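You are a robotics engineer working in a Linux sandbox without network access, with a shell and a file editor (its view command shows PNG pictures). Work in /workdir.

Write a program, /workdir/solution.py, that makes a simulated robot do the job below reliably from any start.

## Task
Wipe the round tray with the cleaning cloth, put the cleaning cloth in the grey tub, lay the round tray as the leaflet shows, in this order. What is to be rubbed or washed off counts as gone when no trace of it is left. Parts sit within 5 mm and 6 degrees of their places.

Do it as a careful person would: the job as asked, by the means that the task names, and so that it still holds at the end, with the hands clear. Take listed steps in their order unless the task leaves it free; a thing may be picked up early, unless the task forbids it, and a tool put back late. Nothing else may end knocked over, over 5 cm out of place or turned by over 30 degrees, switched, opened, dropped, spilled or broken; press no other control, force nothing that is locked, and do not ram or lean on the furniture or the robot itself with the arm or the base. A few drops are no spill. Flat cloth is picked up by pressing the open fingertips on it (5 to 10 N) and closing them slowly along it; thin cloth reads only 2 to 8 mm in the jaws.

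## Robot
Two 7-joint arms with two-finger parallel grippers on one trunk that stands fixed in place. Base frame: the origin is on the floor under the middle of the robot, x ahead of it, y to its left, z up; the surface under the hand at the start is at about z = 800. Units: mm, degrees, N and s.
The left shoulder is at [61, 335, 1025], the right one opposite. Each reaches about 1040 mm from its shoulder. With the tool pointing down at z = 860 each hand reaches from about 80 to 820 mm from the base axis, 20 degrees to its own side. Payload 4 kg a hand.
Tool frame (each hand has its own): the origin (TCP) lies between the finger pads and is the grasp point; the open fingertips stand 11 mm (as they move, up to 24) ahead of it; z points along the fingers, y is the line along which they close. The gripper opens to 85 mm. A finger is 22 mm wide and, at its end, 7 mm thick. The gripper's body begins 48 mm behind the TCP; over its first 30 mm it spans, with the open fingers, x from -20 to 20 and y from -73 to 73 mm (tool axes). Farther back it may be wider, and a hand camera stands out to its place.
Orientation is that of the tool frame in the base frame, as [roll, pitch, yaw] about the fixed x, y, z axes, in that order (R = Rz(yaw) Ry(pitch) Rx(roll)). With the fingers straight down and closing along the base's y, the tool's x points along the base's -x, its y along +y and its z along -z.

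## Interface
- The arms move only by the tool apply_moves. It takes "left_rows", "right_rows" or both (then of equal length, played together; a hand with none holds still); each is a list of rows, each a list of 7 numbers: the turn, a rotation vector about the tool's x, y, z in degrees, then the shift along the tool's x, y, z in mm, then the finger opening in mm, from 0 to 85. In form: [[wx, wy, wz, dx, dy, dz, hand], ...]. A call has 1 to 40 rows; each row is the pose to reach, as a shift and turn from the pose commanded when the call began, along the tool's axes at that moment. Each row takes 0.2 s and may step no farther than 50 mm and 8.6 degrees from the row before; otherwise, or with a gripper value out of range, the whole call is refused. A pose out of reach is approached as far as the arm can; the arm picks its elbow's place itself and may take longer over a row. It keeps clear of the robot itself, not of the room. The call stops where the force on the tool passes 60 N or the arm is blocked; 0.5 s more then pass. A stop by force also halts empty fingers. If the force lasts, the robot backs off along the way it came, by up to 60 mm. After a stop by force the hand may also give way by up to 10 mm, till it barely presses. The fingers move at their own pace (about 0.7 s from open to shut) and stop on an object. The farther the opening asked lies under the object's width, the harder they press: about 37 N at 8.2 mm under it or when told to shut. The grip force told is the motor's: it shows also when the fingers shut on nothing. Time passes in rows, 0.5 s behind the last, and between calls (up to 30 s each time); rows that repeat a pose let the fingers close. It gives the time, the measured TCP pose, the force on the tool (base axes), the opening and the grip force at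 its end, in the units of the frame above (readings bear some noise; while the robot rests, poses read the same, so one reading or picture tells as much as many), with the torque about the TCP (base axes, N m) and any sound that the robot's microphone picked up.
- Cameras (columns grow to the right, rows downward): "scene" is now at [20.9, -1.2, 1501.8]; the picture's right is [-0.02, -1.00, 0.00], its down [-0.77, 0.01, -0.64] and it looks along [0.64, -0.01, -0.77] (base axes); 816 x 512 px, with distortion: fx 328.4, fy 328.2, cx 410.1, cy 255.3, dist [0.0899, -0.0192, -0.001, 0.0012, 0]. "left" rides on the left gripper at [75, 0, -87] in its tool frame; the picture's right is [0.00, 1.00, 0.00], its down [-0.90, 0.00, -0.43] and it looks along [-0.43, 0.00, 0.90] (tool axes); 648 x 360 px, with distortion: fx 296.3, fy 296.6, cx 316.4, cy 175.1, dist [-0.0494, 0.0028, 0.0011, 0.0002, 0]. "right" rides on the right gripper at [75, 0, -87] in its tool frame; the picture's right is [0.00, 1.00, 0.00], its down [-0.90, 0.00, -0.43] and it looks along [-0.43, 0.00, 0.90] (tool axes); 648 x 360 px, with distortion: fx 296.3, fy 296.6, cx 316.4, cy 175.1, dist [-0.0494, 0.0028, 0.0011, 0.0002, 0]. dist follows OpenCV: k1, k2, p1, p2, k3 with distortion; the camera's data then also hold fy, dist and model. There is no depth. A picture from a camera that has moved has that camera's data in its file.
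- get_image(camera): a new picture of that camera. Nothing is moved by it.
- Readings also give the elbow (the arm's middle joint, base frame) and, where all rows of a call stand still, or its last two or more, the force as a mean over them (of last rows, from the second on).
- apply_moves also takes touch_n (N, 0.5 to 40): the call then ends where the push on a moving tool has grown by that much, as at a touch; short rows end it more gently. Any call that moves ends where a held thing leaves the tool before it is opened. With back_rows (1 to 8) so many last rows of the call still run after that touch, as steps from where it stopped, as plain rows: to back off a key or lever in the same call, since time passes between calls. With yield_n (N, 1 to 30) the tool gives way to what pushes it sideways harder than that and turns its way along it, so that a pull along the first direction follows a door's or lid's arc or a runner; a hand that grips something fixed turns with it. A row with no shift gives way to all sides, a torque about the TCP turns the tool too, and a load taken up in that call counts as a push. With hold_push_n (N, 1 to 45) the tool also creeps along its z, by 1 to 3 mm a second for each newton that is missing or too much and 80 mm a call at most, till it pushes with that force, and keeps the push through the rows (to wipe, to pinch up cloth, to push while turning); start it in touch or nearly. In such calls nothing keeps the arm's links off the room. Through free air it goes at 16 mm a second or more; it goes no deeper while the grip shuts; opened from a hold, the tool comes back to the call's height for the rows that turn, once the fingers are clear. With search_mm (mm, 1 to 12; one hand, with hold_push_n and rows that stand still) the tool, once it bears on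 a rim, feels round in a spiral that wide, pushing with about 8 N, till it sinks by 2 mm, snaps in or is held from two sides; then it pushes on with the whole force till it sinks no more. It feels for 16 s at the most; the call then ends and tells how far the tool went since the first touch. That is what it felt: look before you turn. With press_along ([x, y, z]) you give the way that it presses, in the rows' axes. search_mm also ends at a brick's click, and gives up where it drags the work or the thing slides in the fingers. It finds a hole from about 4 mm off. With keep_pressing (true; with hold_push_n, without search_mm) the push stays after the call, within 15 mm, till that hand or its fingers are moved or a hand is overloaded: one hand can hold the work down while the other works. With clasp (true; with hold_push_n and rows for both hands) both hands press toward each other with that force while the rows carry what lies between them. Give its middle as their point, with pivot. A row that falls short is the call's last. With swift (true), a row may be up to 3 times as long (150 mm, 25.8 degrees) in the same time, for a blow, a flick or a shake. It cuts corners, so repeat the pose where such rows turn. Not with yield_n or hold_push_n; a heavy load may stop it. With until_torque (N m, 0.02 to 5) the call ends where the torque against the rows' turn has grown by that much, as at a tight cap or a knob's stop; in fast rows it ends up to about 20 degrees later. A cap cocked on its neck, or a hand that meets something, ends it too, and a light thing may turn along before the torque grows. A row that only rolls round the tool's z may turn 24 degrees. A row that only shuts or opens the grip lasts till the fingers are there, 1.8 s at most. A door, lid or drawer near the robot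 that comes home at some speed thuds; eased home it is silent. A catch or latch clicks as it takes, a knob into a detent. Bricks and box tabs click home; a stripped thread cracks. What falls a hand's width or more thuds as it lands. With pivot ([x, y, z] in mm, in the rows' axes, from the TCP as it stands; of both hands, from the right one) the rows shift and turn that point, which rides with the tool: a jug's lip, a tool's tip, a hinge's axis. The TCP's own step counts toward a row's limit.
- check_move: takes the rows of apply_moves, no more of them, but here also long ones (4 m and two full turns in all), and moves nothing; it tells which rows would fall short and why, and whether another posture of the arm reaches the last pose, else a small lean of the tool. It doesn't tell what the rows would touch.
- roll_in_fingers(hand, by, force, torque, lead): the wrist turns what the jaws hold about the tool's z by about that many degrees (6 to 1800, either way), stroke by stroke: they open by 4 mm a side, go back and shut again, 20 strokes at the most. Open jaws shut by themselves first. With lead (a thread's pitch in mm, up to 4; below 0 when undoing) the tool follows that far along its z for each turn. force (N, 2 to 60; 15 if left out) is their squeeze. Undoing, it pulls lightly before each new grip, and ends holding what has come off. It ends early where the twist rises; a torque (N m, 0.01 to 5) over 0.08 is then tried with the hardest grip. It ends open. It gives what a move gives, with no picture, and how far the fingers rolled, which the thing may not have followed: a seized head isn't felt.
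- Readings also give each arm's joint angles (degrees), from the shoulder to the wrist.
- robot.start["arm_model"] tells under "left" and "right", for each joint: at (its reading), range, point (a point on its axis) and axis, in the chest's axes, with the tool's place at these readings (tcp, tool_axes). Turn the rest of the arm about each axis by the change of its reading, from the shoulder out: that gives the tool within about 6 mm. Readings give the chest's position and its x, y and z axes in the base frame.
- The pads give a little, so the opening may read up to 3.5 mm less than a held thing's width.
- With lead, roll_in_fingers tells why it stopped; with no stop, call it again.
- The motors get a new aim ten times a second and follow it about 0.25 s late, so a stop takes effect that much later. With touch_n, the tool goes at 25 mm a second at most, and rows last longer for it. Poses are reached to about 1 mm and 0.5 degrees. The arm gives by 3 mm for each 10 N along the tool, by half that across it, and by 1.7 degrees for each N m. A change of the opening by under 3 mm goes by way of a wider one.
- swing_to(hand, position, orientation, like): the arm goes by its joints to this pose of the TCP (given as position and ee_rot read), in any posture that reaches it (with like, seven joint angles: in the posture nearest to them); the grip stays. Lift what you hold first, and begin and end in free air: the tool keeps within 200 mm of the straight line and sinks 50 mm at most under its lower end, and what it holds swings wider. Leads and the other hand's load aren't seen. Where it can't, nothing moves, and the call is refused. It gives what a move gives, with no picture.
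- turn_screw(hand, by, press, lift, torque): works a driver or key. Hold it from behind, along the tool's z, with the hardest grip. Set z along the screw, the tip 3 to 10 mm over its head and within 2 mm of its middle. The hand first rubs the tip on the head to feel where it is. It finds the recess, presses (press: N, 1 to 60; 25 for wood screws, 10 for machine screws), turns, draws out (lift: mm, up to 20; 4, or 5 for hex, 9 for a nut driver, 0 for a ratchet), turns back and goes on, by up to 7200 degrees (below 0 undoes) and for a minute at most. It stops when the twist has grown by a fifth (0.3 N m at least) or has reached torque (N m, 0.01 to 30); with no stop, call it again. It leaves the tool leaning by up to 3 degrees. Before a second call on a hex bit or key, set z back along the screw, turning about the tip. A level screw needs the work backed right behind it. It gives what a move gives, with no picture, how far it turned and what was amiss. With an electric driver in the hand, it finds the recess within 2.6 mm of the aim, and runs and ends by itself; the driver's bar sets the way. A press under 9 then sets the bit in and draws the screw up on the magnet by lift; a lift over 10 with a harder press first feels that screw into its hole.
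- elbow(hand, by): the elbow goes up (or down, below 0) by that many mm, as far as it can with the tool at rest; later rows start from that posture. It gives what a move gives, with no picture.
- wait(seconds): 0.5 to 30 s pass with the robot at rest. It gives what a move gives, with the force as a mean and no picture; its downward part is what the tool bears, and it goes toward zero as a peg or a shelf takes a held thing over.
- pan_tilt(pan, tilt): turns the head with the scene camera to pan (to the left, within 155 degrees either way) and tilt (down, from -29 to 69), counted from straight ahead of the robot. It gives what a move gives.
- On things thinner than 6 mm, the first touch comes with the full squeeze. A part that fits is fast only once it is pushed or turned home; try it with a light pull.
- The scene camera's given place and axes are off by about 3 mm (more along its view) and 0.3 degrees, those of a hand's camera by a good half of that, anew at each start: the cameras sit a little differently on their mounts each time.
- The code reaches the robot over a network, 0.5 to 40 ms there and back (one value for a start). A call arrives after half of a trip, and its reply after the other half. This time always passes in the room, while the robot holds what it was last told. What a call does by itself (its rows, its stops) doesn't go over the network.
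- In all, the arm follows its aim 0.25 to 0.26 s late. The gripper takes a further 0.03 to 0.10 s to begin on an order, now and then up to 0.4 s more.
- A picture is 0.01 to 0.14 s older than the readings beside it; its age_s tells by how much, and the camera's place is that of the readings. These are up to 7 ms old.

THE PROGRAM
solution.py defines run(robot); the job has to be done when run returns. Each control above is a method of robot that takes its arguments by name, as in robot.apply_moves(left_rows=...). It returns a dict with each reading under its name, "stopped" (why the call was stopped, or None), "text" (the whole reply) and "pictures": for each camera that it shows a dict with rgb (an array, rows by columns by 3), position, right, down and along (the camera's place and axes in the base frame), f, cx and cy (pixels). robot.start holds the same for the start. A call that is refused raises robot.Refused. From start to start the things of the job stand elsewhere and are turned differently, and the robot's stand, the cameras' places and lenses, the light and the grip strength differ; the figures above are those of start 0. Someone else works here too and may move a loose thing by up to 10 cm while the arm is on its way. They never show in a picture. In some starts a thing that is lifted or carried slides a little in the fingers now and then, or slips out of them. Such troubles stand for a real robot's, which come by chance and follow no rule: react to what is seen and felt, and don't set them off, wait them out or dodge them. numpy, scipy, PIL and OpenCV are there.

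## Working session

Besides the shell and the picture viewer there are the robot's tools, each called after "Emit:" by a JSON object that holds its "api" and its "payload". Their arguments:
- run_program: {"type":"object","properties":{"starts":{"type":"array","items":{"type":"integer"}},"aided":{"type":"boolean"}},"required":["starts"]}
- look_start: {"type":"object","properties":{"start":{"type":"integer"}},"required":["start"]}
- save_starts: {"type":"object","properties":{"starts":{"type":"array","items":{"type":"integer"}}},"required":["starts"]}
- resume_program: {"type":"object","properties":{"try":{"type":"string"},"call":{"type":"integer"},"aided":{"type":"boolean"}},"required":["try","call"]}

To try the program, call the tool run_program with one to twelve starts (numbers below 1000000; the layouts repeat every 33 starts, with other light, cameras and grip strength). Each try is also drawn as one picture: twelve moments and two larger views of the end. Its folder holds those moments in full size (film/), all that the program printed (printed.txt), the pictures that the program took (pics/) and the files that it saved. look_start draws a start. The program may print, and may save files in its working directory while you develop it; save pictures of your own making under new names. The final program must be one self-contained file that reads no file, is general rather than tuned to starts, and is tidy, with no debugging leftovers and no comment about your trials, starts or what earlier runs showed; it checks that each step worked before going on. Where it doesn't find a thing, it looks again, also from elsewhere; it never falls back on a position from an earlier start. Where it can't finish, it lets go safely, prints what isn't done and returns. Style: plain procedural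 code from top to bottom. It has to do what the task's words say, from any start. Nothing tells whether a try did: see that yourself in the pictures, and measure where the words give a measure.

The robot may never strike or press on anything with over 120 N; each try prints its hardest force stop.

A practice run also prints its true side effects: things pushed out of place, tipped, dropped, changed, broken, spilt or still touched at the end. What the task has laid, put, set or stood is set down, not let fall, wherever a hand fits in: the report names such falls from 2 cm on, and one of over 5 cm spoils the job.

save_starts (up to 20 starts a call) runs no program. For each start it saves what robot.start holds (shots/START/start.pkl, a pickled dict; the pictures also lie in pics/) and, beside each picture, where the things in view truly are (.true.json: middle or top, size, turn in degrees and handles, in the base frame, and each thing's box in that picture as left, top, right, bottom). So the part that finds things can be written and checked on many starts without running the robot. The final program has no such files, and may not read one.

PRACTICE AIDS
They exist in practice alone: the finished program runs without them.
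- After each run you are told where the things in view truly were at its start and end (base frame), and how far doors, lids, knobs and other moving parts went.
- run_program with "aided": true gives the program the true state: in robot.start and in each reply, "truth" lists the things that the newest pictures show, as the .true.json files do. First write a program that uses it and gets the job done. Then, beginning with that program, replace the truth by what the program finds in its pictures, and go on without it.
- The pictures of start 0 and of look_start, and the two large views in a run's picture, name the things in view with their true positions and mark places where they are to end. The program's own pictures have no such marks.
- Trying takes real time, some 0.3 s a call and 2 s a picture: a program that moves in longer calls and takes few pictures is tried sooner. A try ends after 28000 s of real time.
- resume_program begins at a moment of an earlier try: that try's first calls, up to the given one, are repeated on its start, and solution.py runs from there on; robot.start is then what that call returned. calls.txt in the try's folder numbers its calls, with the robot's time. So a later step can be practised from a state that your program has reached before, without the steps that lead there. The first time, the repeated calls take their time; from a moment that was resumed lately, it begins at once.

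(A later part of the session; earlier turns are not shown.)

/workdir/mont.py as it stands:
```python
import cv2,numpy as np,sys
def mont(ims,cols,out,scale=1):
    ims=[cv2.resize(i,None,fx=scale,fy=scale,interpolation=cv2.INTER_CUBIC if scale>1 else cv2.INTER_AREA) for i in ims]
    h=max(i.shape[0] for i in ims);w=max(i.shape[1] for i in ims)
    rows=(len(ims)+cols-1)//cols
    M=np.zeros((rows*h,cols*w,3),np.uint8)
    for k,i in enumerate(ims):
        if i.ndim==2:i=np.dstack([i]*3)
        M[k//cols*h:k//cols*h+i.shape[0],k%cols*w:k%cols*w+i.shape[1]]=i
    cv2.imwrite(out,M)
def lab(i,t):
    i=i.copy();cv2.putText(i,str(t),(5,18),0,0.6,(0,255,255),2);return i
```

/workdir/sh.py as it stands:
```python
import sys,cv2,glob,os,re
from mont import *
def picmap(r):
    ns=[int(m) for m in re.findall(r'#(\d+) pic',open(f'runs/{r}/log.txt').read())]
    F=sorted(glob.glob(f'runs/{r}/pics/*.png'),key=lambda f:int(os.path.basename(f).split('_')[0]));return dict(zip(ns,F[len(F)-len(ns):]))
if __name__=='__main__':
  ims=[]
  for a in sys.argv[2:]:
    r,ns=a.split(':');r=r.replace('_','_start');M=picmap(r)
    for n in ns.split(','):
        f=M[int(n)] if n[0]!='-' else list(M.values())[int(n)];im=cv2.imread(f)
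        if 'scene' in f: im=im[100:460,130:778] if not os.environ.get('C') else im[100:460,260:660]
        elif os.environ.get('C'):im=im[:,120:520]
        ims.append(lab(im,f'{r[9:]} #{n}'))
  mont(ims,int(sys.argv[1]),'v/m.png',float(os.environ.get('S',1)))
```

```bash
cd /workdir && cut -c1-210 runs/017_start201/log.txt | grep -v " pic "; for s in 15 24 212; do grep -E "SWING|REFUSED" runs/017_start$s/log.txt | cut -c1-170; done
```

```text
   5.0   #1 swing_to None
   5.0 SWING left [ 330.  640. 1120.    0.   18.] [ 329.8  640.1 1120.2    0.    18.2] [-63.   6.  -2.  90. -16.  76.  64.] [75.5, 368.3, 1443.1] time_s: 5.0 | left_position: [329.8, 640.1, 1120.2] | left_ee_ro
  13.8   #2 swing_to None
  13.8 SWING right [ 470. -470. 1080.  -15.    0.] [ 470.4 -470.6 1080.3  -15.    -0. ] [-18.  17.   1.  80.  -0.  83.   4.] [173.5, -375.8, 1428.0] time_s: 13.8 | left_position: [330.0, 640.1, 1120.0] | left_e
  16.8   #4 r n10 [ 657.  -117.8 1028.2] w 85.2 f [-0.1  0.  -0.1] q [ 12  32 -14  70   9  58  -6] 
  20.6   #6 swing_to None
  20.6 SWING right [ 340.  100. 1094.    0.   18.] [ 340.1   99.3 1093.9    0.    17.9] [ 70.  22.   4.  73.  15.  78. -68.] [119.2, -186.5, 1417.8] time_s: 20.6 | left_position: [330.0, 640.1, 1120.0] | left_e
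  22.8   #7 r n8 [ 284.4 -131.7  941.4] w 85.2 f [-0.1 -0.6 -0.2] q [ 72  -7  29 138   8  28  -7] 
  25.5   #9 r n9 [ 343.3 -148.6  937.1] w 85.2 f [1.4 0.8 0. ] q [135 -26 105 122   8  46  69] 
  28.6   #11 r n13 [ 662.9 -119.5 1030.1] w 85.2 f [ 0.6 -0.9  0. ] q [173 -38 134  70  33  63 -18] 
  34.9   #13 swing_to None
  34.9 SWING right [ 340.  100. 1094.    0.   18.] [ 339.6   99.5 1094.1    0.3   18.2] [ 72.  21.   8.  74.  14.  77. -67.] [112.7, -186.1, 1415.7] time_s: 34.9 | left_position: [330.0, 640.1, 1120.0] | left_e
  37.3   #14 r n9 [294.6   9.2 939.5] w 85.2 f [ 0.9 -0.2 -0.1] q [ 47  10  -9 122   4  28  -4] 
  39.8   #16 r n10 [358.4   7.1 940.3] w 85.2 f [ 0.4  0.4 -0.3] q [  7  29 -41 100   0  51  73] 
  43.1   #18 r n14 [ 661.5 -122.3 1028.7] w 85.2 f [0.2 0.3 0.7] q [16 32 -4 69  3 59 -1] 
  47.2   #20 swing_to None
  47.2 SWING right [ 340.  100. 1094.    0.   18.] [ 339.6  100.2 1093.7    0.3   17.9] [ 70.  22.   6.  74.  14.  78. -67.] [115.8, -186.3, 1416.5] time_s: 47.2 | left_position: [330.0, 640.1, 1120.0] | left_e
  49.5   #21 r n9 [418.1 245.9 942.5] w 85.2 f [ 0.3  0.7 -0.2] q [ 52  42 -13  69  12  50  -8] 
  52.0   #23 r n10 [478.7 250.1 937.3] w 85.2 f [ 0.   0.5 -0.3] q [ 38  63 -35  30  12  83  64] 
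  55.5   #25 r n15 [ 664.  -122.9 1027.9] w 85.2 f [-0.9 -0.4 -1.3] q [14 32 -8 69  5 58 -2] 
  59.5   #27 swing_to None
  59.5 SWING right [ 340.  100. 1094.    0.   18.] [ 339.7   99.9 1093.8   -0.    17.8] [ 70.  22.   5.  74.  15.  78. -68.] [120.0, -185.2, 1415.7] time_s: 59.5 | left_position: [330.0, 640.1, 1120.0] | left_e
  61.8   #28 r n9 [ 281.5 -182.8  941.2] w 85.2 f [ 0.1  0.3 -0.8] q [ 54  -6  19 134   3  40  -2] 
  64.7   #30 r n10 [ 335.9 -211.2  938.6] w 85.2 f [-0.6 -0.9 -1. ] q [ 41   8  44 126 -32  55 117] 
  67.6   #32 r n12 [ 663.4 -122.7 1023.7] w 85.2 f [ 0.4 -0.6 -0.5] q [ 47  40  56  71 -41  67  26] 
  73.1   #34 swing_to None
  73.1 SWING right [ 340.  100. 1094.    0.   18.] [ 339.6  100.9 1093.8    0.1   18.2] [ 72.  21.   8.  74.  14.  77. -67.] [111.8, -184.1, 1415.9] time_s: 73.1 | left_position: [330.0, 640.2, 1120.0] | left_e
  73.8   #35 swing_to None
  73.8 SWING right [ 340.  100. 1094.    0.   18.] [ 340.2  100.3 1093.7    0.    18. ] [ 72.  21.   8.  74.  14.  77. -67.] [115.3, -183.1, 1415.6] time_s: 73.8 | left_position: [330.0, 640.1, 1120.0] | left_e
  78.5   #36 swing_to None
  78.5 SWING right [ 470. -470. 1080.  -15.    0.] [ 469.7 -469.8 1079.9  -15.1    0.1] [-18.  17.   1.  80.   0.  83.   4.] [172.0, -371.6, 1429.3] time_s: 78.5 | left_position: [330.0, 640.1, 1120.0] | left_e
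  79.8   #37 swing_to None
  79.8 SWING left [ 340.  540. 1094.    0.   18.] [ 339.9  539.7 1094.6   -0.    18.2] [-56.  -4.  -6. 104. -15.  68.  54.] [37.0, 308.8, 1443.7] time_s: 79.8 | left_position: [339.9, 539.7, 1094.6] | left_ee_r
  81.6   #38 l n6 [281.5 383.9 940.9] w 85.1 f [-0.3  0.5  0.5] q [-53 -11 -31 137 -10  43  15] 
  82.7   #40 l n3 [ 282.7  384.2 1039.2] w 85.1 f [-0.3 -0.3  0.3] q [-52 -20 -24 122 -12  67  19] 
  85.6   #41 swing_to None
  85.6 SWING left [ 330.  640. 1120.    0.   18.] [ 330.5  640.  1120.     0.    18.1] [-64.   6.  -3.  89. -16.  76.  63.] [70.7, 373.0, 1442.0] time_s: 85.6 | left_position: [330.5, 640.0, 1120.0] | left_ee_r
   9.2 SWING left [ 330.  640. 1120.    0.   18.] [ 330.   640.5 1119.7    0.    17.8] [-60.   6.   1.  89. -16.  76.  64.] [75.5, 369.0, 1445.3] time_s: 9.2 | left_posit
  16.9 SWING right [ 470. -470. 1080.  -15.    0.] [ 470.1 -470.1 1080.4  -14.8    0.1] [-19.  17.   0.  80.   0.  83.   4.] [173.9, -371.3, 1429.2] time_s: 16.9 | left_p
  23.6 SWING right [ 340.  100. 1094.    0.   18.] [ 339.3  100.4 1094.6   -0.    18.3] [ 71.  22.   6.  74.  15.  78. -68.] [114.1, -186.4, 1417.0] time_s: 23.6 | left_p
  38.1 SWING right [ 340.  100. 1094.    0.   18.] [ 339.8  100.1 1093.9    0.2   18.2] [ 72.  21.   8.  74.  14.  77. -67.] [116.7, -184.3, 1416.0] time_s: 38.1 | left_p
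  50.4 SWING right [ 340.  100. 1094.    0.   18.] [ 340.4   99.6 1094.5   -0.1   18. ] [ 71.  22.   7.  73.  14.  78. -67.] [114.2, -182.7, 1416.8] time_s: 50.4 | left_p
  62.7 SWING right [ 340.  100. 1094.    0.   18.] [ 339.7  100.  1093.7    0.1   17.9] [ 70.  21.   5.  74.  15.  78. -68.] [116.5, -189.0, 1416.3] time_s: 62.7 | left_p
  76.3 SWING right [ 340.  100. 1094.    0.   18.] [ 340.    99.6 1093.7   -0.1   18.1] [ 72.  22.   8.  74.  14.  78. -67.] [113.4, -182.1, 1412.8] time_s: 76.3 | left_p
  77.0 SWING right [ 340.  100. 1094.    0.   18.] [ 340.1   99.5 1093.9   -0.1   18. ] [ 72.  22.   8.  74.  14.  78. -67.] [113.4, -182.1, 1412.8] time_s: 77.0 | left_p
  81.7 SWING right [ 470. -470. 1080.  -15.    0.] [ 469.6 -470.  1079.9  -15.1    0.1] [-19.  17.  -0.  80.   0.  83.   4.] [171.8, -375.9, 1427.5] time_s: 81.7 | left_p
  83.0 SWING left [ 340.  540. 1094.    0.   18.] [ 340.3  539.6 1093.5   -0.    17.8] [-53.  -4.  -4. 104. -15.  68.  53.] [38.5, 310.8, 1443.2] time_s: 83.0 | left_posi
  88.8 SWING left [ 330.  640. 1120.    0.   18.] [ 330.   640.5 1119.4   -0.1   17.8] [-63.   6.  -2.  89. -16.  76.  63.] [75.2, 371.3, 1444.3] time_s: 88.8 | left_posi
   4.9 SWING left [ 330.  640. 1120.    0.   18.] [ 330.1  639.9 1119.7    0.1   18.3] [-63.   6.  -2.  90. -16.  76.  64.] [74.2, 369.9, 1442.3] time_s: 4.9 | left_posit
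  12.7 SWING right [ 470. -470. 1080.  -15.    0.] [ 470.  -470.  1080.6  -15.    -0.2] [-21.  17.  -3.  80.   1.  83.   3.] [174.3, -380.5, 1426.2] time_s: 12.7 | left_p
  19.2 SWING right [ 340.  100. 1094.    0.   18.] [ 339.7   99.9 1094.4   -0.    17.9] [ 70.  22.   5.  74.  15.  78. -68.] [119.4, -187.4, 1415.0] time_s: 19.2 | left_p
  33.7 SWING right [ 340.  100. 1094.    0.   18.] [ 340.6  100.3 1093.6    0.1   18.1] [ 71.  22.   7.  73.  14.  78. -67.] [114.2, -185.9, 1415.4] time_s: 33.7 | left_p
  45.9 SWING right [ 340.  100. 1094.    0.   18.] [ 339.9  100.1 1094.3    0.1   17.9] [ 70.  21.   6.  74.  14.  78. -67.] [119.8, -186.9, 1417.4] time_s: 45.9 | left_p
  58.3 SWING right [ 340.  100. 1094.    0.   18.] [ 339.4   99.8 1094.     0.2   17.8] [ 71.  22.   6.  74.  14.  78. -67.] [117.1, -186.3, 1417.2] time_s: 58.3 | left_p
  72.8 SWING right [ 340.  100. 1094.    0.   18.] [ 340.5   99.8 1093.6    0.1   18.2] [ 71.  21.   7.  74.  14.  77. -67.] [114.1, -187.5, 1419.4] time_s: 72.8 | left_p
  73.5 SWING right [ 340.  100. 1094.    0.   18.] [ 340.4   99.8 1093.7    0.1   18.2] [ 71.  21.   7.  74.  14.  77. -67.] [114.1, -187.5, 1419.4] time_s: 73.5 | left_p
  78.2 SWING right [ 470. -470. 1080.  -15.    0.] [ 469.9 -470.4 1080.3  -15.2    0.1] [-18.  17.   1.  80.  -1.  83.   4.] [173.3, -371.8, 1427.8] time_s: 78.2 | left_p
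  79.6 SWING left [ 340.  540. 1094.    0.   18.] [ 340.5  539.7 1094.2   -0.    18.2] [-56.  -4.  -6. 104. -15.  68.  54.] [38.9, 307.0, 1446.1] time_s: 79.6 | left_posi
  85.4 SWING left [ 330.  640. 1120.    0.   18.] [ 329.9  640.  1120.2   -0.2   17.8] [-63.   6.  -2.  89. -16.  77.  63.] [75.6, 372.6, 1444.0] time_s: 85.4 | left_posi
   4.5 SWING left [ 330.  640. 1120.    0.   18.] [ 329.7  639.6 1120.2    0.    17.9] [-68.   6.  -8.  89. -15.  76.  63.] [70.5, 371.2, 1440.5] time_s: 4.5 | left_posit
  12.3 SWING right [ 470. -470. 1080.  -15.    0.] [ 470.6 -470.2 1079.7  -15.1   -0.1] [-18.  17.   1.  80.  -0.  83.   4.] [172.1, -371.8, 1425.8] time_s: 12.3 | left_p
  19.1 SWING right [ 340.  100. 1094.    0.   18.] [ 339.9   99.7 1094.3    0.2   18. ] [ 70.  21.   5.  74.  15.  78. -68.] [119.4, -187.3, 1417.6] time_s: 19.1 | left_p
  33.6 SWING right [ 340.  100. 1094.    0.   18.] [ 340.3   99.7 1093.6    0.    18.3] [ 72.  22.   7.  74.  14.  77. -67.] [114.8, -185.3, 1414.5] time_s: 33.6 | left_p
  45.8 SWING right [ 340.  100. 1094.    0.   18.] [ 339.5  100.  1094.     0.1   18.1] [ 71.  21.   7.  74.  14.  77. -67.] [114.8, -186.9, 1417.7] time_s: 45.8 | left_p
  58.1 SWING right [ 340.  100. 1094.    0.   18.] [ 339.9  100.4 1093.7    0.2   17.9] [ 70.  22.   5.  74.  14.  78. -67.] [116.9, -188.4, 1414.1] time_s: 58.1 | left_p
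  72.4 SWING right [ 340.  100. 1094.    0.   18.] [ 340.4  100.2 1093.5    0.1   18.2] [ 72.  21.   8.  74.  14.  77. -67.] [113.9, -185.7, 1415.9] time_s: 72.4 | left_p
  73.1 SWING right [ 340.  100. 1094.    0.   18.] [ 340.2  100.  1093.7    0.1   18.2] [ 72.  21.   8.  74.  14.  77. -67.] [115.6, -185.2, 1415.6] time_s: 73.1 | left_p
  77.8 SWING right [ 470. -470. 1080.  -15.    0.] [ 469.8 -470.1 1079.8  -15.     0.1] [-19.  17.   0.  80.  -0.  83.   4.] [170.3, -372.8, 1428.7] time_s: 77.8 | left_p
  79.2 SWING left [ 340.  540. 1094.    0.   18.] [ 340.1  539.6 1094.5   -0.1   17.9] [-62.  -4. -12. 104. -15.  69.  54.] [42.0, 304.8, 1442.7] time_s: 79.2 | left_posi
  84.9 SWING left [ 330.  640. 1120.    0.   18.] [ 330.2  640.3 1119.9   -0.1   18.1] [-64.   6.  -3.  89. -16.  76.  63.] [72.0, 369.2, 1442.4] time_s: 84.9 | left_posi
```

```bash
cd /workdir && grep -H "  LEAN" runs/016_start*/log.txt | sed 's/runs.016_start//; s/.log.txt//' | cut -c1-170 | grep -v "lid.*857.*tilt 0$"; grep -H -A1 "  TRUTH" runs/016_start*/log.txt | grep -B1 find_again | sed 's/runs.016_start//; s/.log.txt//' | grep -v "^--" | paste - - | sed -E 's/ +/ /g' | grep -vE "TRUTH [a-z]+\[[^]]*\]t0( [a-z]+\[[^]]*\]t0)?\s.*True" | cut -c1-260
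```

```text
199: 132.5   LEAN <jar [448.6 299.3 804. ] y0.0 s0.86> jar err [0.6 0.3 0. ] tilt 0
199: 351.0   LEAN <dish [518.1 -31.4 800. ] y-91.4 s0.96> dish err [0.1 0.6 0.4] tilt 0 dyaw 0.6
199: 409.3   LEAN <lid [ 580.4 -108.1  811.8] y0.0 s0.79 lean[ 1.1 11.5]> lid err [-0.5  0.7  2. ] tilt 14
199: 420.5   LEAN <lid [ 580.7 -108.   811. ] y0.0 s0.78 lean[ 1.  11.1]> lid err [-0.3  0.7  1.2] tilt 14
199: 528.7   LEAN <beaker [ 734.2 -129.7  816.7] y0.0 s0.69 lean[11.3 10. ]> beaker err [1.8 0.7 1.2] tilt 16
199: 536.5   LEAN <coaster [ 750.4 -138.9  805. ] y-90.0 s0.88> coaster err [ 7.4  2.1 -0.4] tilt 0
199: 568.9   LEAN <beaker [ 733.9 -129.5  817.2] y0.0 s0.70 lean[11.6 10.1]> beaker err [1.6 0.7 1.6] tilt 16
199: 705.5   LEAN <soap [545.8 -28.6 817.5] y-64.1 s0.41 lean[-5.6 -2.4]> soap err [ 1.3 -1.5 -1.6] tilt 36 dyaw 8.9
199: 718.2   LEAN <soap [544.1 -29.4 820.3] y-68.9 s0.46 lean[-16.1   1.4]> soap err [ 0.4 -0.4  0.9] tilt 36 dyaw 4.1
199: 738.2   LEAN <soap [545.6 -27.2 820.3] y-65.9 s0.45 lean[-12.9  -2.9]> soap err [ 1.  -0.7  1. ] tilt 36 dyaw 6.1
199: 764.9   LEAN <soap [546.7 -22.9 800. ] y-62.0 s0.45> soap err [  2.7   1.1 -19. ] tilt 36 dyaw 10.0
204: 270.2   LEAN <dish [493.8 188.  809.7] y-178.8 s0.70 lean[ 1.9 -7.4]> dish err [-1.   0.8  0. ] tilt 7 dyaw -179.8
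204: 288.0   LEAN <dish [493.9 188.  809.5] y-178.7 s0.70 lean[ 1.7 -7.3]> dish err [-0.9  0.8 -0.2] tilt 7 dyaw -179.7
204: 655.0   LEAN <soap [514.5 -63.5 804. ] y-89.3 s0.85> soap err [-1.5  0.5 -5. ] tilt 18 dyaw -0.3
204: 667.6   LEAN <soap [514.5 -63.3 804. ] y-89.3 s0.85> soap err [-1.5  0.7 -5. ] tilt 18 dyaw -0.3
204: 695.0   LEAN <soap [ 689.  -147.4  810. ] y-89.6 s0.85> soap err [-2.   1.6 -4. ] tilt 12 dyaw -0.6
204: 701.4   LEAN <soap [ 689.1 -148.6  810. ] y-89.6 s0.85> soap err [-1.9  0.4 -4. ] tilt 12 dyaw -0.6
208: 554.8   LEAN <soap [318.3  75.1 804. ] y-44.2 s0.81> soap err [-0.7  0.1  0. ] tilt 0 dyaw -179.2
209: 356.1   LEAN <dish [445.5 268.9 804. ] y-105.5 s0.80> dish err [-0.5 -0.1  0.4] tilt 0 dyaw 0.5
212: 171.9   LEAN <coaster [490.9 192.6 800. ] y0.0 s0.80> coaster err [  0.9   1.6 -14.4] tilt 0
212: 193.2   LEAN <coaster [491.7 191.4 800. ] y0.0 s0.80> coaster err [  1.7   0.4 -14.4] tilt 0
212: 207.6   LEAN <coaster [491.1 192.6 800. ] y0.0 s0.80> coaster err [  1.1   1.6 -14.4] tilt 0
215: 441.1   LEAN <dish [527.6 248.3 793.5] y-31.3 s0.33 lean[ 2.7 20.7]> dish err [124.9 -88.  -19.6] tilt 18 dyaw 87.7
215: 537.9   LEAN <dish [406.4 334.9 811. ] y-119.2 s0.75 lean[ -8.  -14.8]> dish err [-0.2 -0.2 -2. ] tilt 18 dyaw -0.2
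215: 820.1   LEAN <soap [688.8  39.6 805. ] y-82.5 s0.56> soap err [ -27.2 -237.4  128. ] tilt 169 dyaw -111.5
215: 881.4   LEAN <soap [685.   37.1 805. ] y-90.8 s0.71> soap err [ -31.  -239.9  128. ] tilt 169 dyaw -119.8
215: 968.4   LEAN <soap [684.5  37.  823. ] y-91.0 s0.38 lean[12.4  0.6]> soap err [ -31.4 -242.4  145.8] tilt 169 dyaw -120.0
215:1052.1   LEAN <soap [684.3  37.1 805. ] y-89.7 s0.73> soap err [ -31.7 -239.9  128. ] tilt 169 dyaw -118.7
215:1115.2   LEAN <soap [683.6  31.8 826.4] y88.3 s0.43 lean[-3.4 -4.8]> soap err [ -33.3 -244.5  149.3] tilt 169 dyaw 59.3
215:1136.9   LEAN <soap [685.2  37.6 805. ] y-89.1 s0.74> soap err [ -30.8 -239.4  128. ] tilt 169 dyaw -118.1
215:1219.0   LEAN <soap [684.9  37.6 805. ] y-87.9 s0.71> soap err [ -31.1 -239.4  128. ] tilt 169 dyaw -116.9
215:1295.2   LEAN <soap [685.7  33.3 821.9] y-90.6 s0.40 lean[ 2.6 -4.4]> soap err [ -31.2 -244.2  144.9] tilt 169 dyaw -119.6
215:1374.4   LEAN <soap [685.4  38.  821.6] y-90.7 s0.38 lean[13.2 -2.8]> soap err [ -31.1 -241.5  144.3] tilt 169 dyaw -119.7
215:1450.5   LEAN <soap [684.7  38.1 805. ] y-89.4 s0.70> soap err [ -31.3 -238.9  128. ] tilt 169 dyaw -118.4
215:1533.6   LEAN <soap [679.   32.4 822.5] y-87.9 s0.42 lean[ 5.5 -1.1]> soap err [ -37.2 -245.6  145.5] tilt 169 dyaw -116.9
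215:1586.2   LEAN <soap [679.7  31.1 824.2] y-88.1 s0.41 lean[ 1.3 -5.5]> 
215:1607.2   LEAN <soap [678.6  26.6 805. ] y-86.2 s0.73> 
215:1617.9   LEAN <soap [672.8  31.4 823.3] y-86.1 s0.43 lean[5.6 0.1]> 
215:1686.8   LEAN <soap [671.7  28.1 825.1] y92.8 s0.41 lean[-5.1 -0.1]> soap err [ -44.3 -247.9  148. ] tilt 169 dyaw 63.8
215:1724.4   LEAN <dish [622.  -12.3 805. ] y-88.4 s0.81> dish err [ 1.  -0.3  0.4] tilt 0 dyaw -0.4
218: 168.2   LEAN <coaster [446.3  -7.8 875.4] y0.0 s0.33 lean[-4.7  2.8]> coaster err [  9.5 -84.4  71. ] tilt 0
218: 296.4   LEAN <coaster [451.7  -3.4 804. ] y0.0 s0.33> coaster err [ 14.7 -80.4  -0.4] tilt 0
226: 401.7   LEAN <dish [ 637.9 -191.4  818.4] y-108.5 s0.84 lean[12.8 22.7]> dish err [ 0.3  0.2 -0.9] tilt 25 dyaw 1.5
226: 412.6   LEAN <dish [ 637.8 -191.3  818.9] y-108.5 s0.84 lean[12.8 22.9]> dish err [ 0.3  0.3 -0.4] tilt 25 dyaw 1.5
226: 552.3   LEAN <lid [ 619.1 -221.9  815.8] y0.0 s0.69 lean[ 7.7 27.3]> lid err [-0.8  1.1  0.5] tilt 35
226: 563.1   LEAN <lid [ 619.1 -222.3  815.9] y0.0 s0.70 lean[ 7.8 27.5]> lid err [-0.8  0.6  0.5] tilt 35
226: 894.5   LEAN <lid [ 684. -297.  805.] y-90.0 s0.70> lid err [  4.    1.  -52.5] tilt 0
230:1167.8   LEAN <coaster [766.  -37.9 805. ] y0.0 s0.61> coaster err [ 0.   0.1 -0.4] tilt 0
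230:1269.6   LEAN <dish [618.1 -60.1 805. ] y-80.7 s0.74> dish err [-0.9 -0.1  0.4] tilt 0 dyaw 0.3
230:1289.4   LEAN <dish [618.  -59.8 805. ] y-80.9 s0.95> dish err [-1.   0.2  0.4] tilt 0 dyaw 0.1
230:1358.3   LEAN <dish [618.  -59.9 805. ] y-80.8 s0.95> dish err [-1.   0.1  0.4] tilt 0 dyaw 0.2
230:1377.8   LEAN <dish [618. -60. 805.] y-80.8 s0.94> dish err [-1.   0.   0.4] tilt 0 dyaw 0.2
230:1445.3   LEAN <dish [618.  -59.9 805. ] y-81.0 s0.94> dish err [-1.   0.1  0.4] tilt 0 dyaw 0.0
230:1467.3   LEAN <dish [618.  -60.3 805. ] y-80.9 s0.94> dish err [-1.  -0.3  0.4] tilt 0 dyaw 0.1
230:1540.3   LEAN <dish [617.9 -59.9 805. ] y-80.8 s0.94> dish err [-1.1  0.1  0.4] tilt 0 dyaw 0.2
231: 202.0   LEAN <coaster [684.8 -87.5 821.1] y0.0 s0.75 lean[24.  11.3]> coaster err [-0.1 -0.8  1.2] tilt 27
231: 215.2   LEAN <coaster [685.  -87.6 821. ] y0.0 s0.76 lean[23.6 11. ]> coaster err [ 0.  -0.8  1.1] tilt 27
199: 409.3 TRUTH lid[584.0, -109.0, 825.0]t14	199- 409.3 find_again right <lid [ 580.4 -108.1 811.8] y0.0 s0.79 lean[ 1.1 11.5]> [ 596.3 -126.9 800. ] => True
199: 705.5 TRUTH soap[544.0, -26.0, 830.0]t36	199- 705.5 find_again right <soap [545.8 -28.6 817.5] y-64.1 s0.41 lean[-5.6 -2.4]> [601.3 -52.2 800. ] => True
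199: 738.2 TRUTH soap[544.0, -24.0, 830.0]t36	199- 738.2 find_again right <soap [545.6 -27.2 820.3] y-65.9 s0.45 lean[-12.9 -2.9]> [546. -30.6 800. ] => True
203: 182.7 TRUTH coaster[579.0, 25.0, 806.0]t0 coaster[378.0, -2.0, 823.0]t27	203- 182.7 find_again right <coaster [496. 35.6 850. ] y0.0 s0.64> [376. 43.1 800. ] => False
203: 338.9 TRUTH coaster[378.0, -2.0, 823.0]t27 dish[388.0, 205.0, 810.0]t0	203- 338.9 find_again right <dish [387.3 205.2 804. ] y-90.1 s0.90> [401.1 193.6 800. ] => True
204: 270.2 TRUTH dish[494.0, 187.0, 816.0]t7	204- 270.2 find_again right <dish [493.8 188. 809.7] y-178.8 s0.70 lean[ 1.9 -7.4]> [507.3 159. 800. ] => True
204: 655.0 TRUTH soap[516.0, -64.0, 820.0]t18	204- 655.0 find_again right <soap [514.5 -63.5 804. ] y-89.3 s0.85> [544.5 -69.8 800. ] => True
208: 416.9 TRUTH beaker[522.0, 17.0, 844.0]t0 beaker[391.0, -87.0, 830.0]t87	208- 416.9 find_again right <beaker [518.3 -21.2 850. ] y0.0 s0.44> [ 495.8 -123.2 800. ] => False
208: 495.3 TRUTH beaker[568.0, 53.0, 826.0]t87 beaker[391.0, -87.0, 830.0]t87	208- 495.3 find_again right <beaker [522. 17. 800.] y0.0 s0.60> [626.3 -38.6 800. ] => False
208: 575.5 TRUTH beaker[568.0, 53.0, 826.0]t87 beaker[390.0, -103.0, 830.0]t87 soap[438.0, -38.0, 815.0]t0	208- 575.5 find_again right <soap [438.6 -38.3 804. ] y-133.0 s0.93> [433.5 -41.2 800. ] => True
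209: 172.1 TRUTH coaster[601.0, 93.0, 823.0]t36 coaster[339.0, 90.0, 810.0]t0	209- 172.1 find_again right <coaster [748.8 0.6 805. ] y0.0 s0.55> [626. 36.2 800. ] => True
209: 200.7 TRUTH coaster[601.0, 93.0, 823.0]t36 coaster[339.0, 90.0, 810.0]t0	209- 200.7 find_again right <coaster [ 625.6 -118.6 804. ] y0.0 s0.95> [742.6 -1.6 800. ] => False
209: 305.3 TRUTH coaster[601.0, 93.0, 823.0]t36 coaster[569.0, 169.0, 806.0]t0	209- 305.3 find_again right <coaster [567.4 168.3 800. ] y0.0 s0.90> [590.3 143.7 800. ] => True
209: 378.4 TRUTH coaster[598.0, 99.0, 821.0]t31 dish[358.0, 234.0, 810.0]t0	209- 378.4 find_again left <dish [357.6 233.8 804. ] y-92.1 s0.96> [343.7 261. 800. ] => True
215: 441.1 TRUTH dish[405.0, 336.0, 819.0]t18	215- 441.1 find_again left <dish [527.6 248.3 793.5] y-31.3 s0.33 lean[ 2.7 20.7]> [429.3 306.6 800. ] => True
215: 730.8 TRUTH beaker[699.0, 22.0, 831.0]t87 beaker[553.0, 77.0, 848.0]t0 soap[716.0, 277.0, 688.0]t169	215- 730.8 find_again right <beaker [578.5 75.4 850. ] y0.0 s0.39> [692.5 57.4 800. ] => False
215: 868.3 TRUTH beaker[689.0, 17.0, 831.0]t87 soap[716.0, 277.0, 688.0]t169	215- 868.3 find_again left <soap [690.1 27.4 805. ] y-90.4 s0.71> [680.6 33.1 800. ] => True
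215: 954.1 TRUTH beaker[689.0, 17.0, 831.0]t87 soap[716.0, 277.0, 688.0]t169	215- 954.1 find_again left <soap [690.2 27.4 805. ] y-90.2 s0.79> [686.8 43.3 800. ] => True
215:1039.5 TRUTH beaker[689.0, 17.0, 831.0]t87 soap[716.0, 277.0, 688.0]t169	215-1039.5 find_again left <soap [689.9 26.9 805. ] y-89.8 s0.73> [680.6 35.6 800. ] => True
215:1124.7 TRUTH beaker[689.0, 17.0, 831.0]t87 soap[716.0, 277.0, 688.0]t169	215-1124.7 find_again left <soap [689.9 27.2 805. ] y-89.8 s0.74> [675.4 34.2 800. ] => True
215:1205.8 TRUTH beaker[689.0, 17.0, 831.0]t87 soap[716.0, 277.0, 688.0]t169	215-1205.8 find_again left <soap [689.7 26.8 805. ] y-90.1 s0.71> [676.2 36.2 800. ] => True
215:1282.9 TRUTH beaker[689.0, 17.0, 831.0]t87 soap[716.0, 277.0, 688.0]t169	215-1282.9 find_again left <soap [690.2 26.8 805. ] y-90.1 s0.76> [684. 39.6 800. ] => True
215:1361.7 TRUTH beaker[689.0, 17.0, 831.0]t87 soap[716.0, 277.0, 688.0]t169	215-1361.7 find_again left <soap [689.9 27.1 805. ] y-90.1 s0.72> [681.9 31. 800. ] => True
215:1438.4 TRUTH beaker[689.0, 17.0, 831.0]t87 soap[716.0, 277.0, 688.0]t169	215-1438.4 find_again left <soap [690.3 26.6 805. ] y-90.4 s0.70> [678. 33.8 800. ] => True
215:1521.1 TRUTH beaker[684.0, 15.0, 831.0]t87 soap[716.0, 277.0, 688.0]t169	215-1521.1 find_again left <soap [684.5 24.4 805. ] y-87.9 s0.72> [683.9 48.1 800. ] => True
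215:1607.2 TRUTH beaker[678.0, 14.0, 831.0]t87	215-1607.2 find_again right <soap [678.6 26.6 805. ] y-86.2 s0.73> [678. 22.3 800. ] => True
215:1711.2 TRUTH beaker[685.0, 13.0, 831.0]t87 soap[716.0, 277.0, 688.0]t169	215-1711.2 find_again left <soap [686.2 23.4 805. ] y-84.2 s0.72> [676.4 30.9 800. ] => True
218: 464.6 TRUTH coaster[400.0, -153.0, 815.0]t174 dish[537.0, 125.0, 806.0]t0	218- 464.6 find_again right <dish [537.1 124. 800. ] y-90.0 s0.91> [555. 95.5 800. ] => True
226: 401.7 TRUTH dish[640.0, -193.0, 825.0]t25	226- 401.7 find_again right <dish [ 637.9 -191.4 818.4] y-108.5 s0.84 lean[12.8 22.7]> [ 665.7 -205.9 800. ] => True
226: 552.3 TRUTH lid[627.0, -225.0, 829.0]t35	226- 552.3 find_again right <lid [ 619.1 -221.9 815.8] y0.0 s0.69 lean[ 7.7 27.3]> [ 652.2 -239.3 800. ] => True
226: 674.5 TRUTH beaker[564.0, 155.0, 844.0]t0 beaker[717.0, -179.0, 844.0]t87	226- 674.5 find_again right <beaker [644.5 -57.9 800. ] y0.0 s0.87> [ 714.4 -127.2 800. ] => False
230: 124.5 TRUTH jar[448.0, 383.0, 837.0]t21	230- 124.5 find_again right <jar [438.5 209.9 804. ] y0.0 s0.72> [446. 325.4 800. ] => False
230: 577.1 TRUTH beaker[522.0, 221.0, 844.0]t0 beaker[694.0, -74.0, 843.0]t87	230- 577.1 find_again right <beaker [430.3 39.5 804. ] y0.0 s0.68> [665.2 -76.2 800. ] => False
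230: 668.6 TRUTH beaker[684.0, -15.0, 834.0]t82 beaker[703.0, -106.0, 835.0]t81	230- 668.6 find_again right <beaker [521.3 220.7 800. ] y0.0 s0.54> [688.3 9.3 800. ] => False
230: 746.8 TRUTH beaker[685.0, -13.0, 831.0]t87 beaker[702.0, -97.0, 831.0]t87 dish[637.0, -58.0, 811.0]t0	230- 746.8 find_again right <dish [635.7 -57.9 805. ] y-84.5 s0.94> [638. -57.4 800. ] => True
230: 834.5 TRUTH beaker[685.0, -14.0, 831.0]t87 beaker[702.0, -97.0, 831.0]t87 dish[637.0, -58.0, 811.0]t0	230- 834.5 find_again right <dish [635.5 -58.3 805. ] y-84.5 s0.94> [635.8 -56.3 800. ] => True
230: 917.0 TRUTH beaker[688.0, -13.0, 831.0]t87 beaker[702.0, -97.0, 831.0]t87 dish[637.0, -58.0, 811.0]t0	230- 917.0 find_again right <dish [635.9 -58. 805. ] y-84.5 s0.91> [634.8 -54.9 800. ] => True
230:1001.7 TRUTH beaker[690.0, -12.0, 831.0]t87 beaker[702.0, -97.0, 831.0]t87 dish[637.0, -58.0, 811.0]t0	230-1001.7 find_again right <dish [635.7 -58.1 805. ] y-84.5 s0.94> [635.7 -56.6 800. ] => True
230:1078.3 TRUTH beaker[689.0, -12.0, 831.0]t87 beaker[702.0, -97.0, 831.0]t87 dish[637.0, -58.0, 811.0]t0	230-1078.3 find_again right <dish [635.7 -58. 805. ] y-84.7 s0.94> [636.9 -62.6 800. ] => True
230:1289.4 TRUTH beaker[671.0, -15.0, 831.0]t87 beaker[693.0, -109.0, 831.0]t87 dish[619.0, -60.0, 811.0]t0	230-1289.4 find_again right <dish [618. -59.8 805. ] y-80.9 s0.95> [618. -59.6 800. ] => True
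230:1377.8 TRUTH beaker[671.0, -15.0, 831.0]t87 beaker[693.0, -109.0, 831.0]t87 dish[619.0, -60.0, 811.0]t0	230-1377.8 find_again right <dish [618. -60. 805.] y-80.8 s0.94> [641.9 -57.5 800. ] => True
230:1467.3 TRUTH beaker[671.0, -15.0, 831.0]t87 beaker[693.0, -109.0, 831.0]t87 dish[619.0, -60.0, 811.0]t0	230-1467.3 find_again right <dish [618. -60.3 805. ] y-80.9 s0.94> [643.3 -55.8 800. ] => True
230:1605.8 TRUTH beaker[693.0, -11.0, 831.0]t87 beaker[694.0, -109.0, 831.0]t87 lid[639.0, -154.0, 873.0]t0	230-1605.8 find_again right <lid [ 637.2 -153.9 857.7] y0.0 s0.93> [ 637.6 -154.5 800. ] => True
231: 117.1 TRUTH jar[922.0, 208.0, 695.0]t86	231- 117.1 find_again right <jar [496.5 165.6 804. ] y0.0 s0.74> [567. 240.6 800. ] => False
231: 202.0 TRUTH coaster[686.0, -89.0, 825.0]t27 coaster[389.0, -60.0, 810.0]t0 jar[922.0, 208.0, 695.0]t86	231- 202.0 find_again right <coaster [684.8 -87.5 821.1] y0.0 s0.75 lean[24. 11.3]> [ 701.2 -116.4 800. ] => True
```

```bash
cd /workdir && grep -H -B4 -E "left the tool|leaves|slipped|lost|has left" runs/01[1-6]_start*/log.txt | grep -v "hold_push" | grep -B4 -E "left the tool|has left" | sed 's/runs.//; s/.log.txt//' | cut -c1-230 | grep -vE "CONF|confirm|all_there" | head -120
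```

```text
015_start100- 305.0   #163 r n1 touch_n=4 [343.  206.9 837.1] w 58.0 f [0.1 0.5 0.3] q [ -99  -58 -131   65  -42   73  -36] 
015_start100- 306.5   #164 r n3 [342.9 207.  837.5] w 40.0 f [-1.   0.4  0. ] q [ -99  -58 -131   65  -42   73  -36] 
015_start100- 306.5 pick_up <plan right <soap [342.6 207.  804. ] y-0.7 s0.79>->[641.4 -55.  810. ] w40 take[342.9 207.  837.5  -0.7   0.1] put[641.4 -55.  843.5 -90.    0. ] c29.5 wide58> => True
015_start100- 307.5   #165 r n2 [342.8 206.6 853.3] w 40.0 f [-0.4  0.4 -0.1] q [ -99  -57 -130   64  -42   75  -37] 
015_start100: 310.8   #166 r n22 [533.5  40.3 947.2] w 28.1 f [ 2.2 -3.5  0.6] q [-121  -55 -118   56  -46   90  -69] stopped in row 15 (right hand): the held thing left the tool
--
015_start105- 168.8   #86 r n1 touch_n=4 [366.6 -50.1 826.4] w 69.2 f [-1.2  0.3  0.1] q [ -91  -43 -116  122  -60   37   25] 
015_start105- 170.2   #87 r n3 [366.2 -50.3 826.6] w 62.1 f [ 0.2 -0.3 -0.1] q [ -91  -43 -116  122  -61   36   25] 
015_start105- 170.2 pick_up <plan right <coaster [370.4 -49.6 804. ] y0.0 s0.67>->[ 791.7 -148.6  805. ] w62.6 take[366.2 -50.3 826.6  11.9  15.2] put[ 787.9 -150.3  827.4   24.    15. ] c6.1 wide68.6> => True
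015_start105- 171.1   #88 r n2 [366.  -50.2 841.1] w 62.1 f [ 0.2 -0.9  0.5] q [ -90  -41 -114  121  -57   37   22] 
015_start105: 172.9   #89 r n24 [398.9 -57.4 939.2] w 50.5 f [-0.2 -1.2  0.3] q [ -87  -36 -101  110  -42   53   14] stopped in row 7 (right hand): the held thing left the tool
--
015_start115- 167.4   #86 r n1 touch_n=6 [339.8 254.4 826. ] w 62.2 f [-0.5 -0.8 -0.6] q [-102  -63 -136   53  -40   76   47] 
015_start115- 168.9   #87 r n3 [339.7 254.6 826.5] w 56.1 f [ 0.8 -0.1  0.3] q [-102  -63 -136   53  -40   76   47] 
015_start115- 168.9 pick_up <plan right <dish [340. 254. 804.] y-89.9 s0.88>->[ 642.4 -105.5  805. ] w56 take[339.7 254.6 826.5  90.5   0.1] put[ 642.4 -105.5  826.8   90.     0. ] c4.9 wide62> => True
015_start115- 169.9   #88 r n2 [340.3 254.8 842.3] w 56.1 f [-0.5  0.1  0. ] q [-102  -62 -136   52  -39   78   47] 
015_start115: 171.8   #89 r n13 [374.3 214.  938.2] w 43.8 f [ 3.1 -2.9 -0.2] q [-106  -54 -133   50  -36   87   50] stopped in row 8 (right hand): the held thing left the tool
--
015_start117- 761.2   #478 r n1 touch_n=6 [338.3 212.3 838.5] w 58.4 f [-0.4  0.1 -0.3] q [-106  -54 -151   64  -25   68   44] 
015_start117- 762.6   #479 r n3 [338.3 212.3 838.5] w 40.0 f [ 0.7  0.5 -0.1] q [-106  -54 -151   64  -25   68   44] 
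015_start117- 762.6 pick_up <plan right <soap [339.2 212.  804. ] y-90.4 s0.84>->[642.4 -54.7 810. ] w40 take[338.3 212.3 838.5  89.5  -0.3] put[642.4 -54.7 843.5  90.    0. ] c11.2 wide58> => True
015_start117- 763.5   #480 r n2 [338.  211.8 852.9] w 40.0 f [ 1.  -0.3  0. ] q [-106  -53 -150   64  -25   70   44] 
015_start117: 766.4   #481 r n22 [476.4  93.3 948.6] w 28.6 f [ 1.9 -2.2  0.3] q [-122  -46 -147   59  -23   80   60] stopped in row 12 (right hand): the held thing left the tool
--
016_start215- 583.5   #331 r n1 touch_n=6 [346.4 136.5 826. ] w 67.2 f [ 0.1 -0.4 -1. ] q [-107  -48 -149   81  -27   58   54] 
016_start215- 584.8   #332 r n3 [346.4 136.7 826.5] w 56.0 f [-0.3  0.5  1.2] q [-107  -48 -149   81  -27   58   54] 
016_start215- 584.8 pick_up <plan right <dish [345.9 136.6 804. ] y-90.0 s0.75>->[643.5  -5.7 805. ] w56 take[346.4 136.7 826.5  90.    0. ] put[643.5  -5.7 826.8  90.    0. ] c8.8 wide67.0> => True
016_start215- 585.7   #333 r n2 [346.4 136.1 840.2] w 56.0 f [ 0.5 -0.5 -1. ] q [-106  -47 -148   81  -26   60   53] 
016_start215: 588.6   #334 r n22 [512.6 173.  858.1] w 44.6 f [ 0.6 -0.7  0.4] q [-126  -63 -151   39  -26   82   54] stopped in row 11 (right hand): the held thing left the tool
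--
016_start215- 800.0   #480 r n1 touch_n=6 [751.2  -5.2 844.3] w 81.3 f [0.4 0.4 1. ] q [-137  -67 -134   43  -32   61  -28] 
016_start215- 801.1   #481 r n1 touch_n=4 [751.3  -5.4 828.3] w 81.3 f [ 0.3 -0.3 -0.3] q [-137  -68 -134   44  -32   60  -28] 
016_start215- 802.7   #482 r n3 [751.3  -5.5 828.7] w 62.6 f [-0.2  0.3  1.7] q [-137  -68 -134   44  -32   60  -28] 
016_start215- 802.7 pick_up <plan right <coaster [757.3  -6.7 805. ] y-90.0 s0.69>->[746.8  -5.2 805. ] w62.6 take[751.3  -5.5 828.7 -12.   22.3] put[740.5  -3.8 828.  -12.   22. ] c7.9 wide80.6> => True
016_start215: 804.7   #483 r n2 [750.3  -5.4 839.7] w 50.1 f [0.  0.6 0. ] q [-137  -68 -133   44  -33   61  -28] stopped in row 2 (right hand): the held thing left the tool
--
016_start226- 479.8   #279 r n1 touch_n=4 [ 384.9 -123.4  826.9] w 69.1 f [-1.  -0.9 -0.3] q [-30  60 -68 112  34  46  71] 
016_start226- 481.1   #280 r n3 [ 384.9 -123.5  827.1] w 61.7 f [-0.4 -0.1  1.5] q [-30  60 -68 111  34  46  71] 
016_start226- 481.1 pick_up <plan right <coaster [ 379.7 -115.6  804. ] y0.0 s0.63>->[ 791.9 -198.1  805. ] w62.6 take[ 384.9 -123.5  827.1  120.2   29.9] put[ 782.8 -196.1  828.2  -12.    30. ] c3.0 wide68.6> => True
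016_start226- 482.0   #281 r n2 [ 385.  -123.7  838.8] w 61.7 f [ 1.2  0.  -1.3] q [-31  58 -69 112  33  46  70] 
016_start226: 485.1   #282 r n15 [518.5 -79.5 852.3] w 50.5 f [-0.4  0.8 -0.4] q [-20  48 -53 106  25  26  39] stopped in row 12 (right hand): the held thing left the tool
--
016_start226- 894.5 measure_lean right <lid [ 684. -297.  805.] y-90.0 s0.70> . => None
016_start226- 894.5 look_closely <lid [ 684. -297.  805.] y-90.0 s0.70> => True
016_start226- 900.0   #606 r n6 [ 683.3 -300.5  894.5] w 36.4 f [-0.9 -1.1 16.4] q [-154  -70  -94   56  -71   98   30] 
016_start226: 901.0   #607 r n2 [ 681.9 -297.7  914.6] w 35.5 f [ 0.1 -1.   0.6] q [-154  -68  -94   54  -70   99   30] stopped in row 2 (right hand): the held thing left the tool
--
016_start230- 434.5   #238 r n1 touch_n=6 [337.9 302.3 826.7] w 62.4 f [-0.6 -0.6 -0.4] q [ 47  68 -56  52  51  71   1] 
016_start230- 436.6   #239 r n3 [338.  302.4 827.2] w 56.1 f [ 0.4 -0.5  2.8] q [ 47  68 -56  52  51  71   2] 
016_start230- 436.6 pick_up <plan right <dish [338.4 304.8 804. ] y-90.1 s0.83>->[641.4 -55.3 805. ] w56 take[338.  302.4 827.2  90.2   8.3] put[641.4 -57.4 828.2  90.    8. ] c4.8 wide62> => True
016_start230- 437.5   #240 r n2 [337.5 302.8 838.1] w 56.1 f [ 0.1 -0.1 -0.7] q [ 47  68 -56  51  51  72   2] 
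016_start230: 439.8   #241 r n17 [352.3 170.1 844.3] w 44.5 f [ 0.5 -1.3  0.3] q [ 28  58 -60  81  51  62  -4] stopped in row 8 (right hand): the held thing left the tool
```

```bash
cd /workdir && cat lidset.py off.py; awk '$1>=766 && $1<=850' runs/015_start117/log.txt | grep -E " pic |soap" | cut -c1-140 | head -40
```

```text
from off import *
import re,pickle
from sh import picmap
vec=lambda s:np.array(s.split(),float)
def samples(r,kinds):
    M=picmap(r);L=open(f'runs/{r}/log.txt').read().splitlines()
    sh={'right':np.zeros(3),'left':np.zeros(3)};w={'r':85,'l':85};o=[];last=None
    for l in L:
        m=re.search(r'calibrate (\w+)',l)
        if m:ch=m[1]
        m=re.search(r'shift \[([^\]]*)\]',l)
        if m:sh[ch]=vec(m[1])
        m=re.search(r'#\d+ ([rl]) .* w ([\d.]+)',l)
        if m:w[m[1]]=float(m[2])
        m=re.search(r'#(\d+) pic (\w+)',l)
        if m:n,cam=int(m[1]),m[2]
        m=re.search(r'EXP <(\w+) \[([^\]]*)\] y([-\d.]+)> \w+ err \[([^\]]*)\] tilt (\d+)(?: dyaw (\S+))?',l)
        if m and m[1] in kinds:o.append(dict(r=r,n=n,f=M[n],w=w[cam[0]],sh=sh[cam].copy(),kind=m[1],T=vec(m[2])-vec(m[4]),yaw=float(m[3])-float(m[6] or 0),tilt=int(m[5]),held=True))
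        m=re.search(r'CONF (\w+) err \[([^\]]*)\] tilt (\d+)(?: dyaw (\S+))?',l)
        if m:last=m
        m=re.search(r' confirm <(\w+) \[([^\]]*)\] y([-\d.]+)',l)
        if m:
            if last and m[1]==last[1] and m[1] in kinds:o.append(dict(r=r,n=n,f=M[n],w=w[cam[0]],sh=sh[cam].copy(),kind=m[1],T=vec(m[2])-vec(last[2]),yaw=float(m[3])-float(last[4] or 0),tilt=int(last[3]),held=False))
            last=None
    return o
def vw(s):
    v=ld(s['f'],s['w']);v['position']=v['position']+v['tool']['axes']@s['sh'];return v
import glob,json,cv2,numpy as np,time,sys,os
from truth import truth
exec(open('src/a_head.py').read()+open('src/b_see.py').read())
np.set_printoptions(precision=1,suppress=True,linewidth=170)
def ld(f,width=85):
    c=json.load(open(f.replace('.png','.json')));c['rgb']=cv2.imread(f)[:,:,::-1].copy()
    tool=None
    if 'scene' not in f:
        a=np.radians(25.45);M=np.array([[0,1,0],[-np.cos(a),0,-np.sin(a)],[-np.sin(a),0,np.cos(a)]])
        R=np.array([c['right'],c['down'],c['along']]).T@M
        tool=dict(at=np.array(c['position'])-R@CAMERA,axes=R,width=width)
    v=make_view(c,tool);v['rgb']=c['rgb'];v['tool']=tool;return v
def pics(run,cam):return sorted(glob.glob(f'{run}/pics/*{cam}.png'))
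 766.4 set_down <plan right <soap [339.2 212.  804. ] y-90.4 s0.84>->[642.4 -54.7 810. ] w40 take[338.3 212.3 838.5  89.5  -0.3] put[642.4 -
 772.2   #485 pic right
 772.2 transfer <plan right <soap [339.2 212.  804. ] y-90.4 s0.84>->[642.4 -54.7 810. ] w40 take[338.3 212.6 837.5  89.4   0. ] put[642.4 -
 777.9   #488 pic scene
 779.3   #490 pic left
 782.9   #492 pic right
 785.5   #494 pic right
 785.5   SURVEY <dish [642.5 -54.6 805. ] y-90.5 s0.82> <jar [ 642.3 -150.4  805. ] y-90.0 s0.87> <coaster [742.5 -47.4 805. ] y-90.0 s0.80>
 785.5 plan_next [<soap [642.4 -54.7 810. ] y-90.0>] [<soap [515.3 104.6 800. ] y-132.3 s0.67> <beaker [401.3  17.6 804. ] y0.0 s0.73> <beak
 801.8   #497 pic left
 801.8   CONF soap err [-0.6 -0.1 -7. ] tilt 168 dyaw -0.9
 801.8 confirm <soap [517.4 100.9 800. ] y-127.9 s0.67> . => 0.86
 801.8 look_closely <soap [517.4 100.9 800. ] y-127.9 s0.67> => True
 801.8 carry_height <plan left <soap [517.4 100.9 800. ] y-127.9 s0.67>->[337.3 175.8 804. ] w40 take[ 524.2  109.5  836.  -127.9   30. ] pu
 807.2   #499 pic left
 807.2   CONF soap err [-0.1  0.1 -7. ] tilt 168 dyaw -1.6
 807.2 confirm <soap [517.9 101.1 800. ] y-128.6 s0.67> . => 0.88
 813.2 pick_up <plan left <soap [517.9 101.1 800. ] y-128.6 s0.67>->[337.3 175.8 804. ] w40 take[ 524.5  110.2  835.6 -128.7   30.2] put[337
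 817.7   #507 pic left
 817.7   EXP <soap [337.2 174.1 827.8] y-89.6> soap err [ 1.2  0.1 -7.2] tilt 167 dyaw -0.6 FIT soap err [ 0.5  0.4 -7.2] tilt 167 dyaw 0.1 
 817.7 held_part <plan left <soap [517.9 101.1 800. ] y-128.6 s0.67>->[337.3 175.8 804. ] w40 take[ 524.5  110.2  835.6 -128.7   30.2] put[3
 820.9 set_down <plan left <soap [338.8 175.8 804. ] y-90.0 s0.67>->[337.3 175.8 804. ] w40 take[ 524.5  110.2  835.6 -128.7   30.2] put[337
 826.9   #514 pic left
 826.9   CONF soap err [-0.3 -0.5  0. ] tilt 180 dyaw -0.5
 826.9 confirm <soap [338.7 174.5 804. ] y-91.5 s0.67> . => 0.96
 826.9 look_closely <soap [338.7 174.5 804. ] y-91.5 s0.67> => True
 826.9 transfer <plan left <soap [338.7 174.5 804. ] y-91.5 s0.67>->[337.3 175.8 804. ] w40 take[ 522.7  112.7  836.  -132.3   30. ] put[337
 826.9 plan_next [<soap [642.4 -54.7 810. ] y-90.0>] [<soap [338.7 174.5 804. ] y-91.5 s0.67> <beaker [401.3  17.6 804. ] y0.0 s0.73> <beake
 834.0   #517 pic right
 834.0   CONF soap err [-0.2 -0.6  0. ] tilt 180 dyaw -0.4
 834.0 confirm <soap [338.8 174.4 804. ] y-91.4 s0.67> . => 0.96
 834.0 look_closely <soap [338.8 174.4 804. ] y-91.4 s0.67> => True
 834.0 carry_height <plan right <soap [338.8 174.4 804. ] y-91.4 s0.67>->[642.4 -54.7 810. ] w40 take[338.8 174.4 837.5  88.6   0. ] put[642
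 836.9   #519 pic right
 836.9   CONF soap err [ 0.1 -0.9  0. ] tilt 180 dyaw -1.0
 836.9 confirm <soap [339.1 174.1 804. ] y-92.0 s0.67> . => 0.92
 844.2 pick_up <plan right <soap [339.1 174.1 804. ] y-92.0 s0.67>->[642.4 -54.7 810. ] w40 take[339.3 173.8 838.5  88.2   0. ] put[642.4 -5
 850.0   #529 pic right
 850.0   EXP <soap [642.1 -56.  827.1] y-90.5> soap err [ 0.1 -1.   0.1] tilt 180 dyaw -0.5 FIT soap err [ 0.3 -0.9  0.1] tilt 180 dyaw -0.6
 850.0 held_part <plan right <soap [339.1 174.1 804. ] y-92.0 s0.67>->[642.4 -54.7 810. ] w40 take[339.3 173.8 838.5  88.2   0. ] put[642.4 
```

```bash
cd /workdir && C=1 python sh.py 4 015_117:497,514,517,529 016_199:$(grep -B8 "705.5   LEAN" runs/016_start199/log.txt | grep -oP '#\K\d+(?= pic)' | paste -sd,) 016_212:$(grep -B8 "171.9   LEAN" runs/016_start212/log.txt | grep -oP '#\K\d+(?= pic)' | paste -sd,) 016_209:$(grep -B22 "172.1   TRUTH" runs/016_start209/log.txt | grep -oP '#\K\d+(?= pic)' | head -1) 016_203:$(grep -B14 "182.7   TRUTH" runs/016_start203/log.txt | grep -oP '#\K\d+(?= pic)' | head -1)
```

```text
(no output)
```

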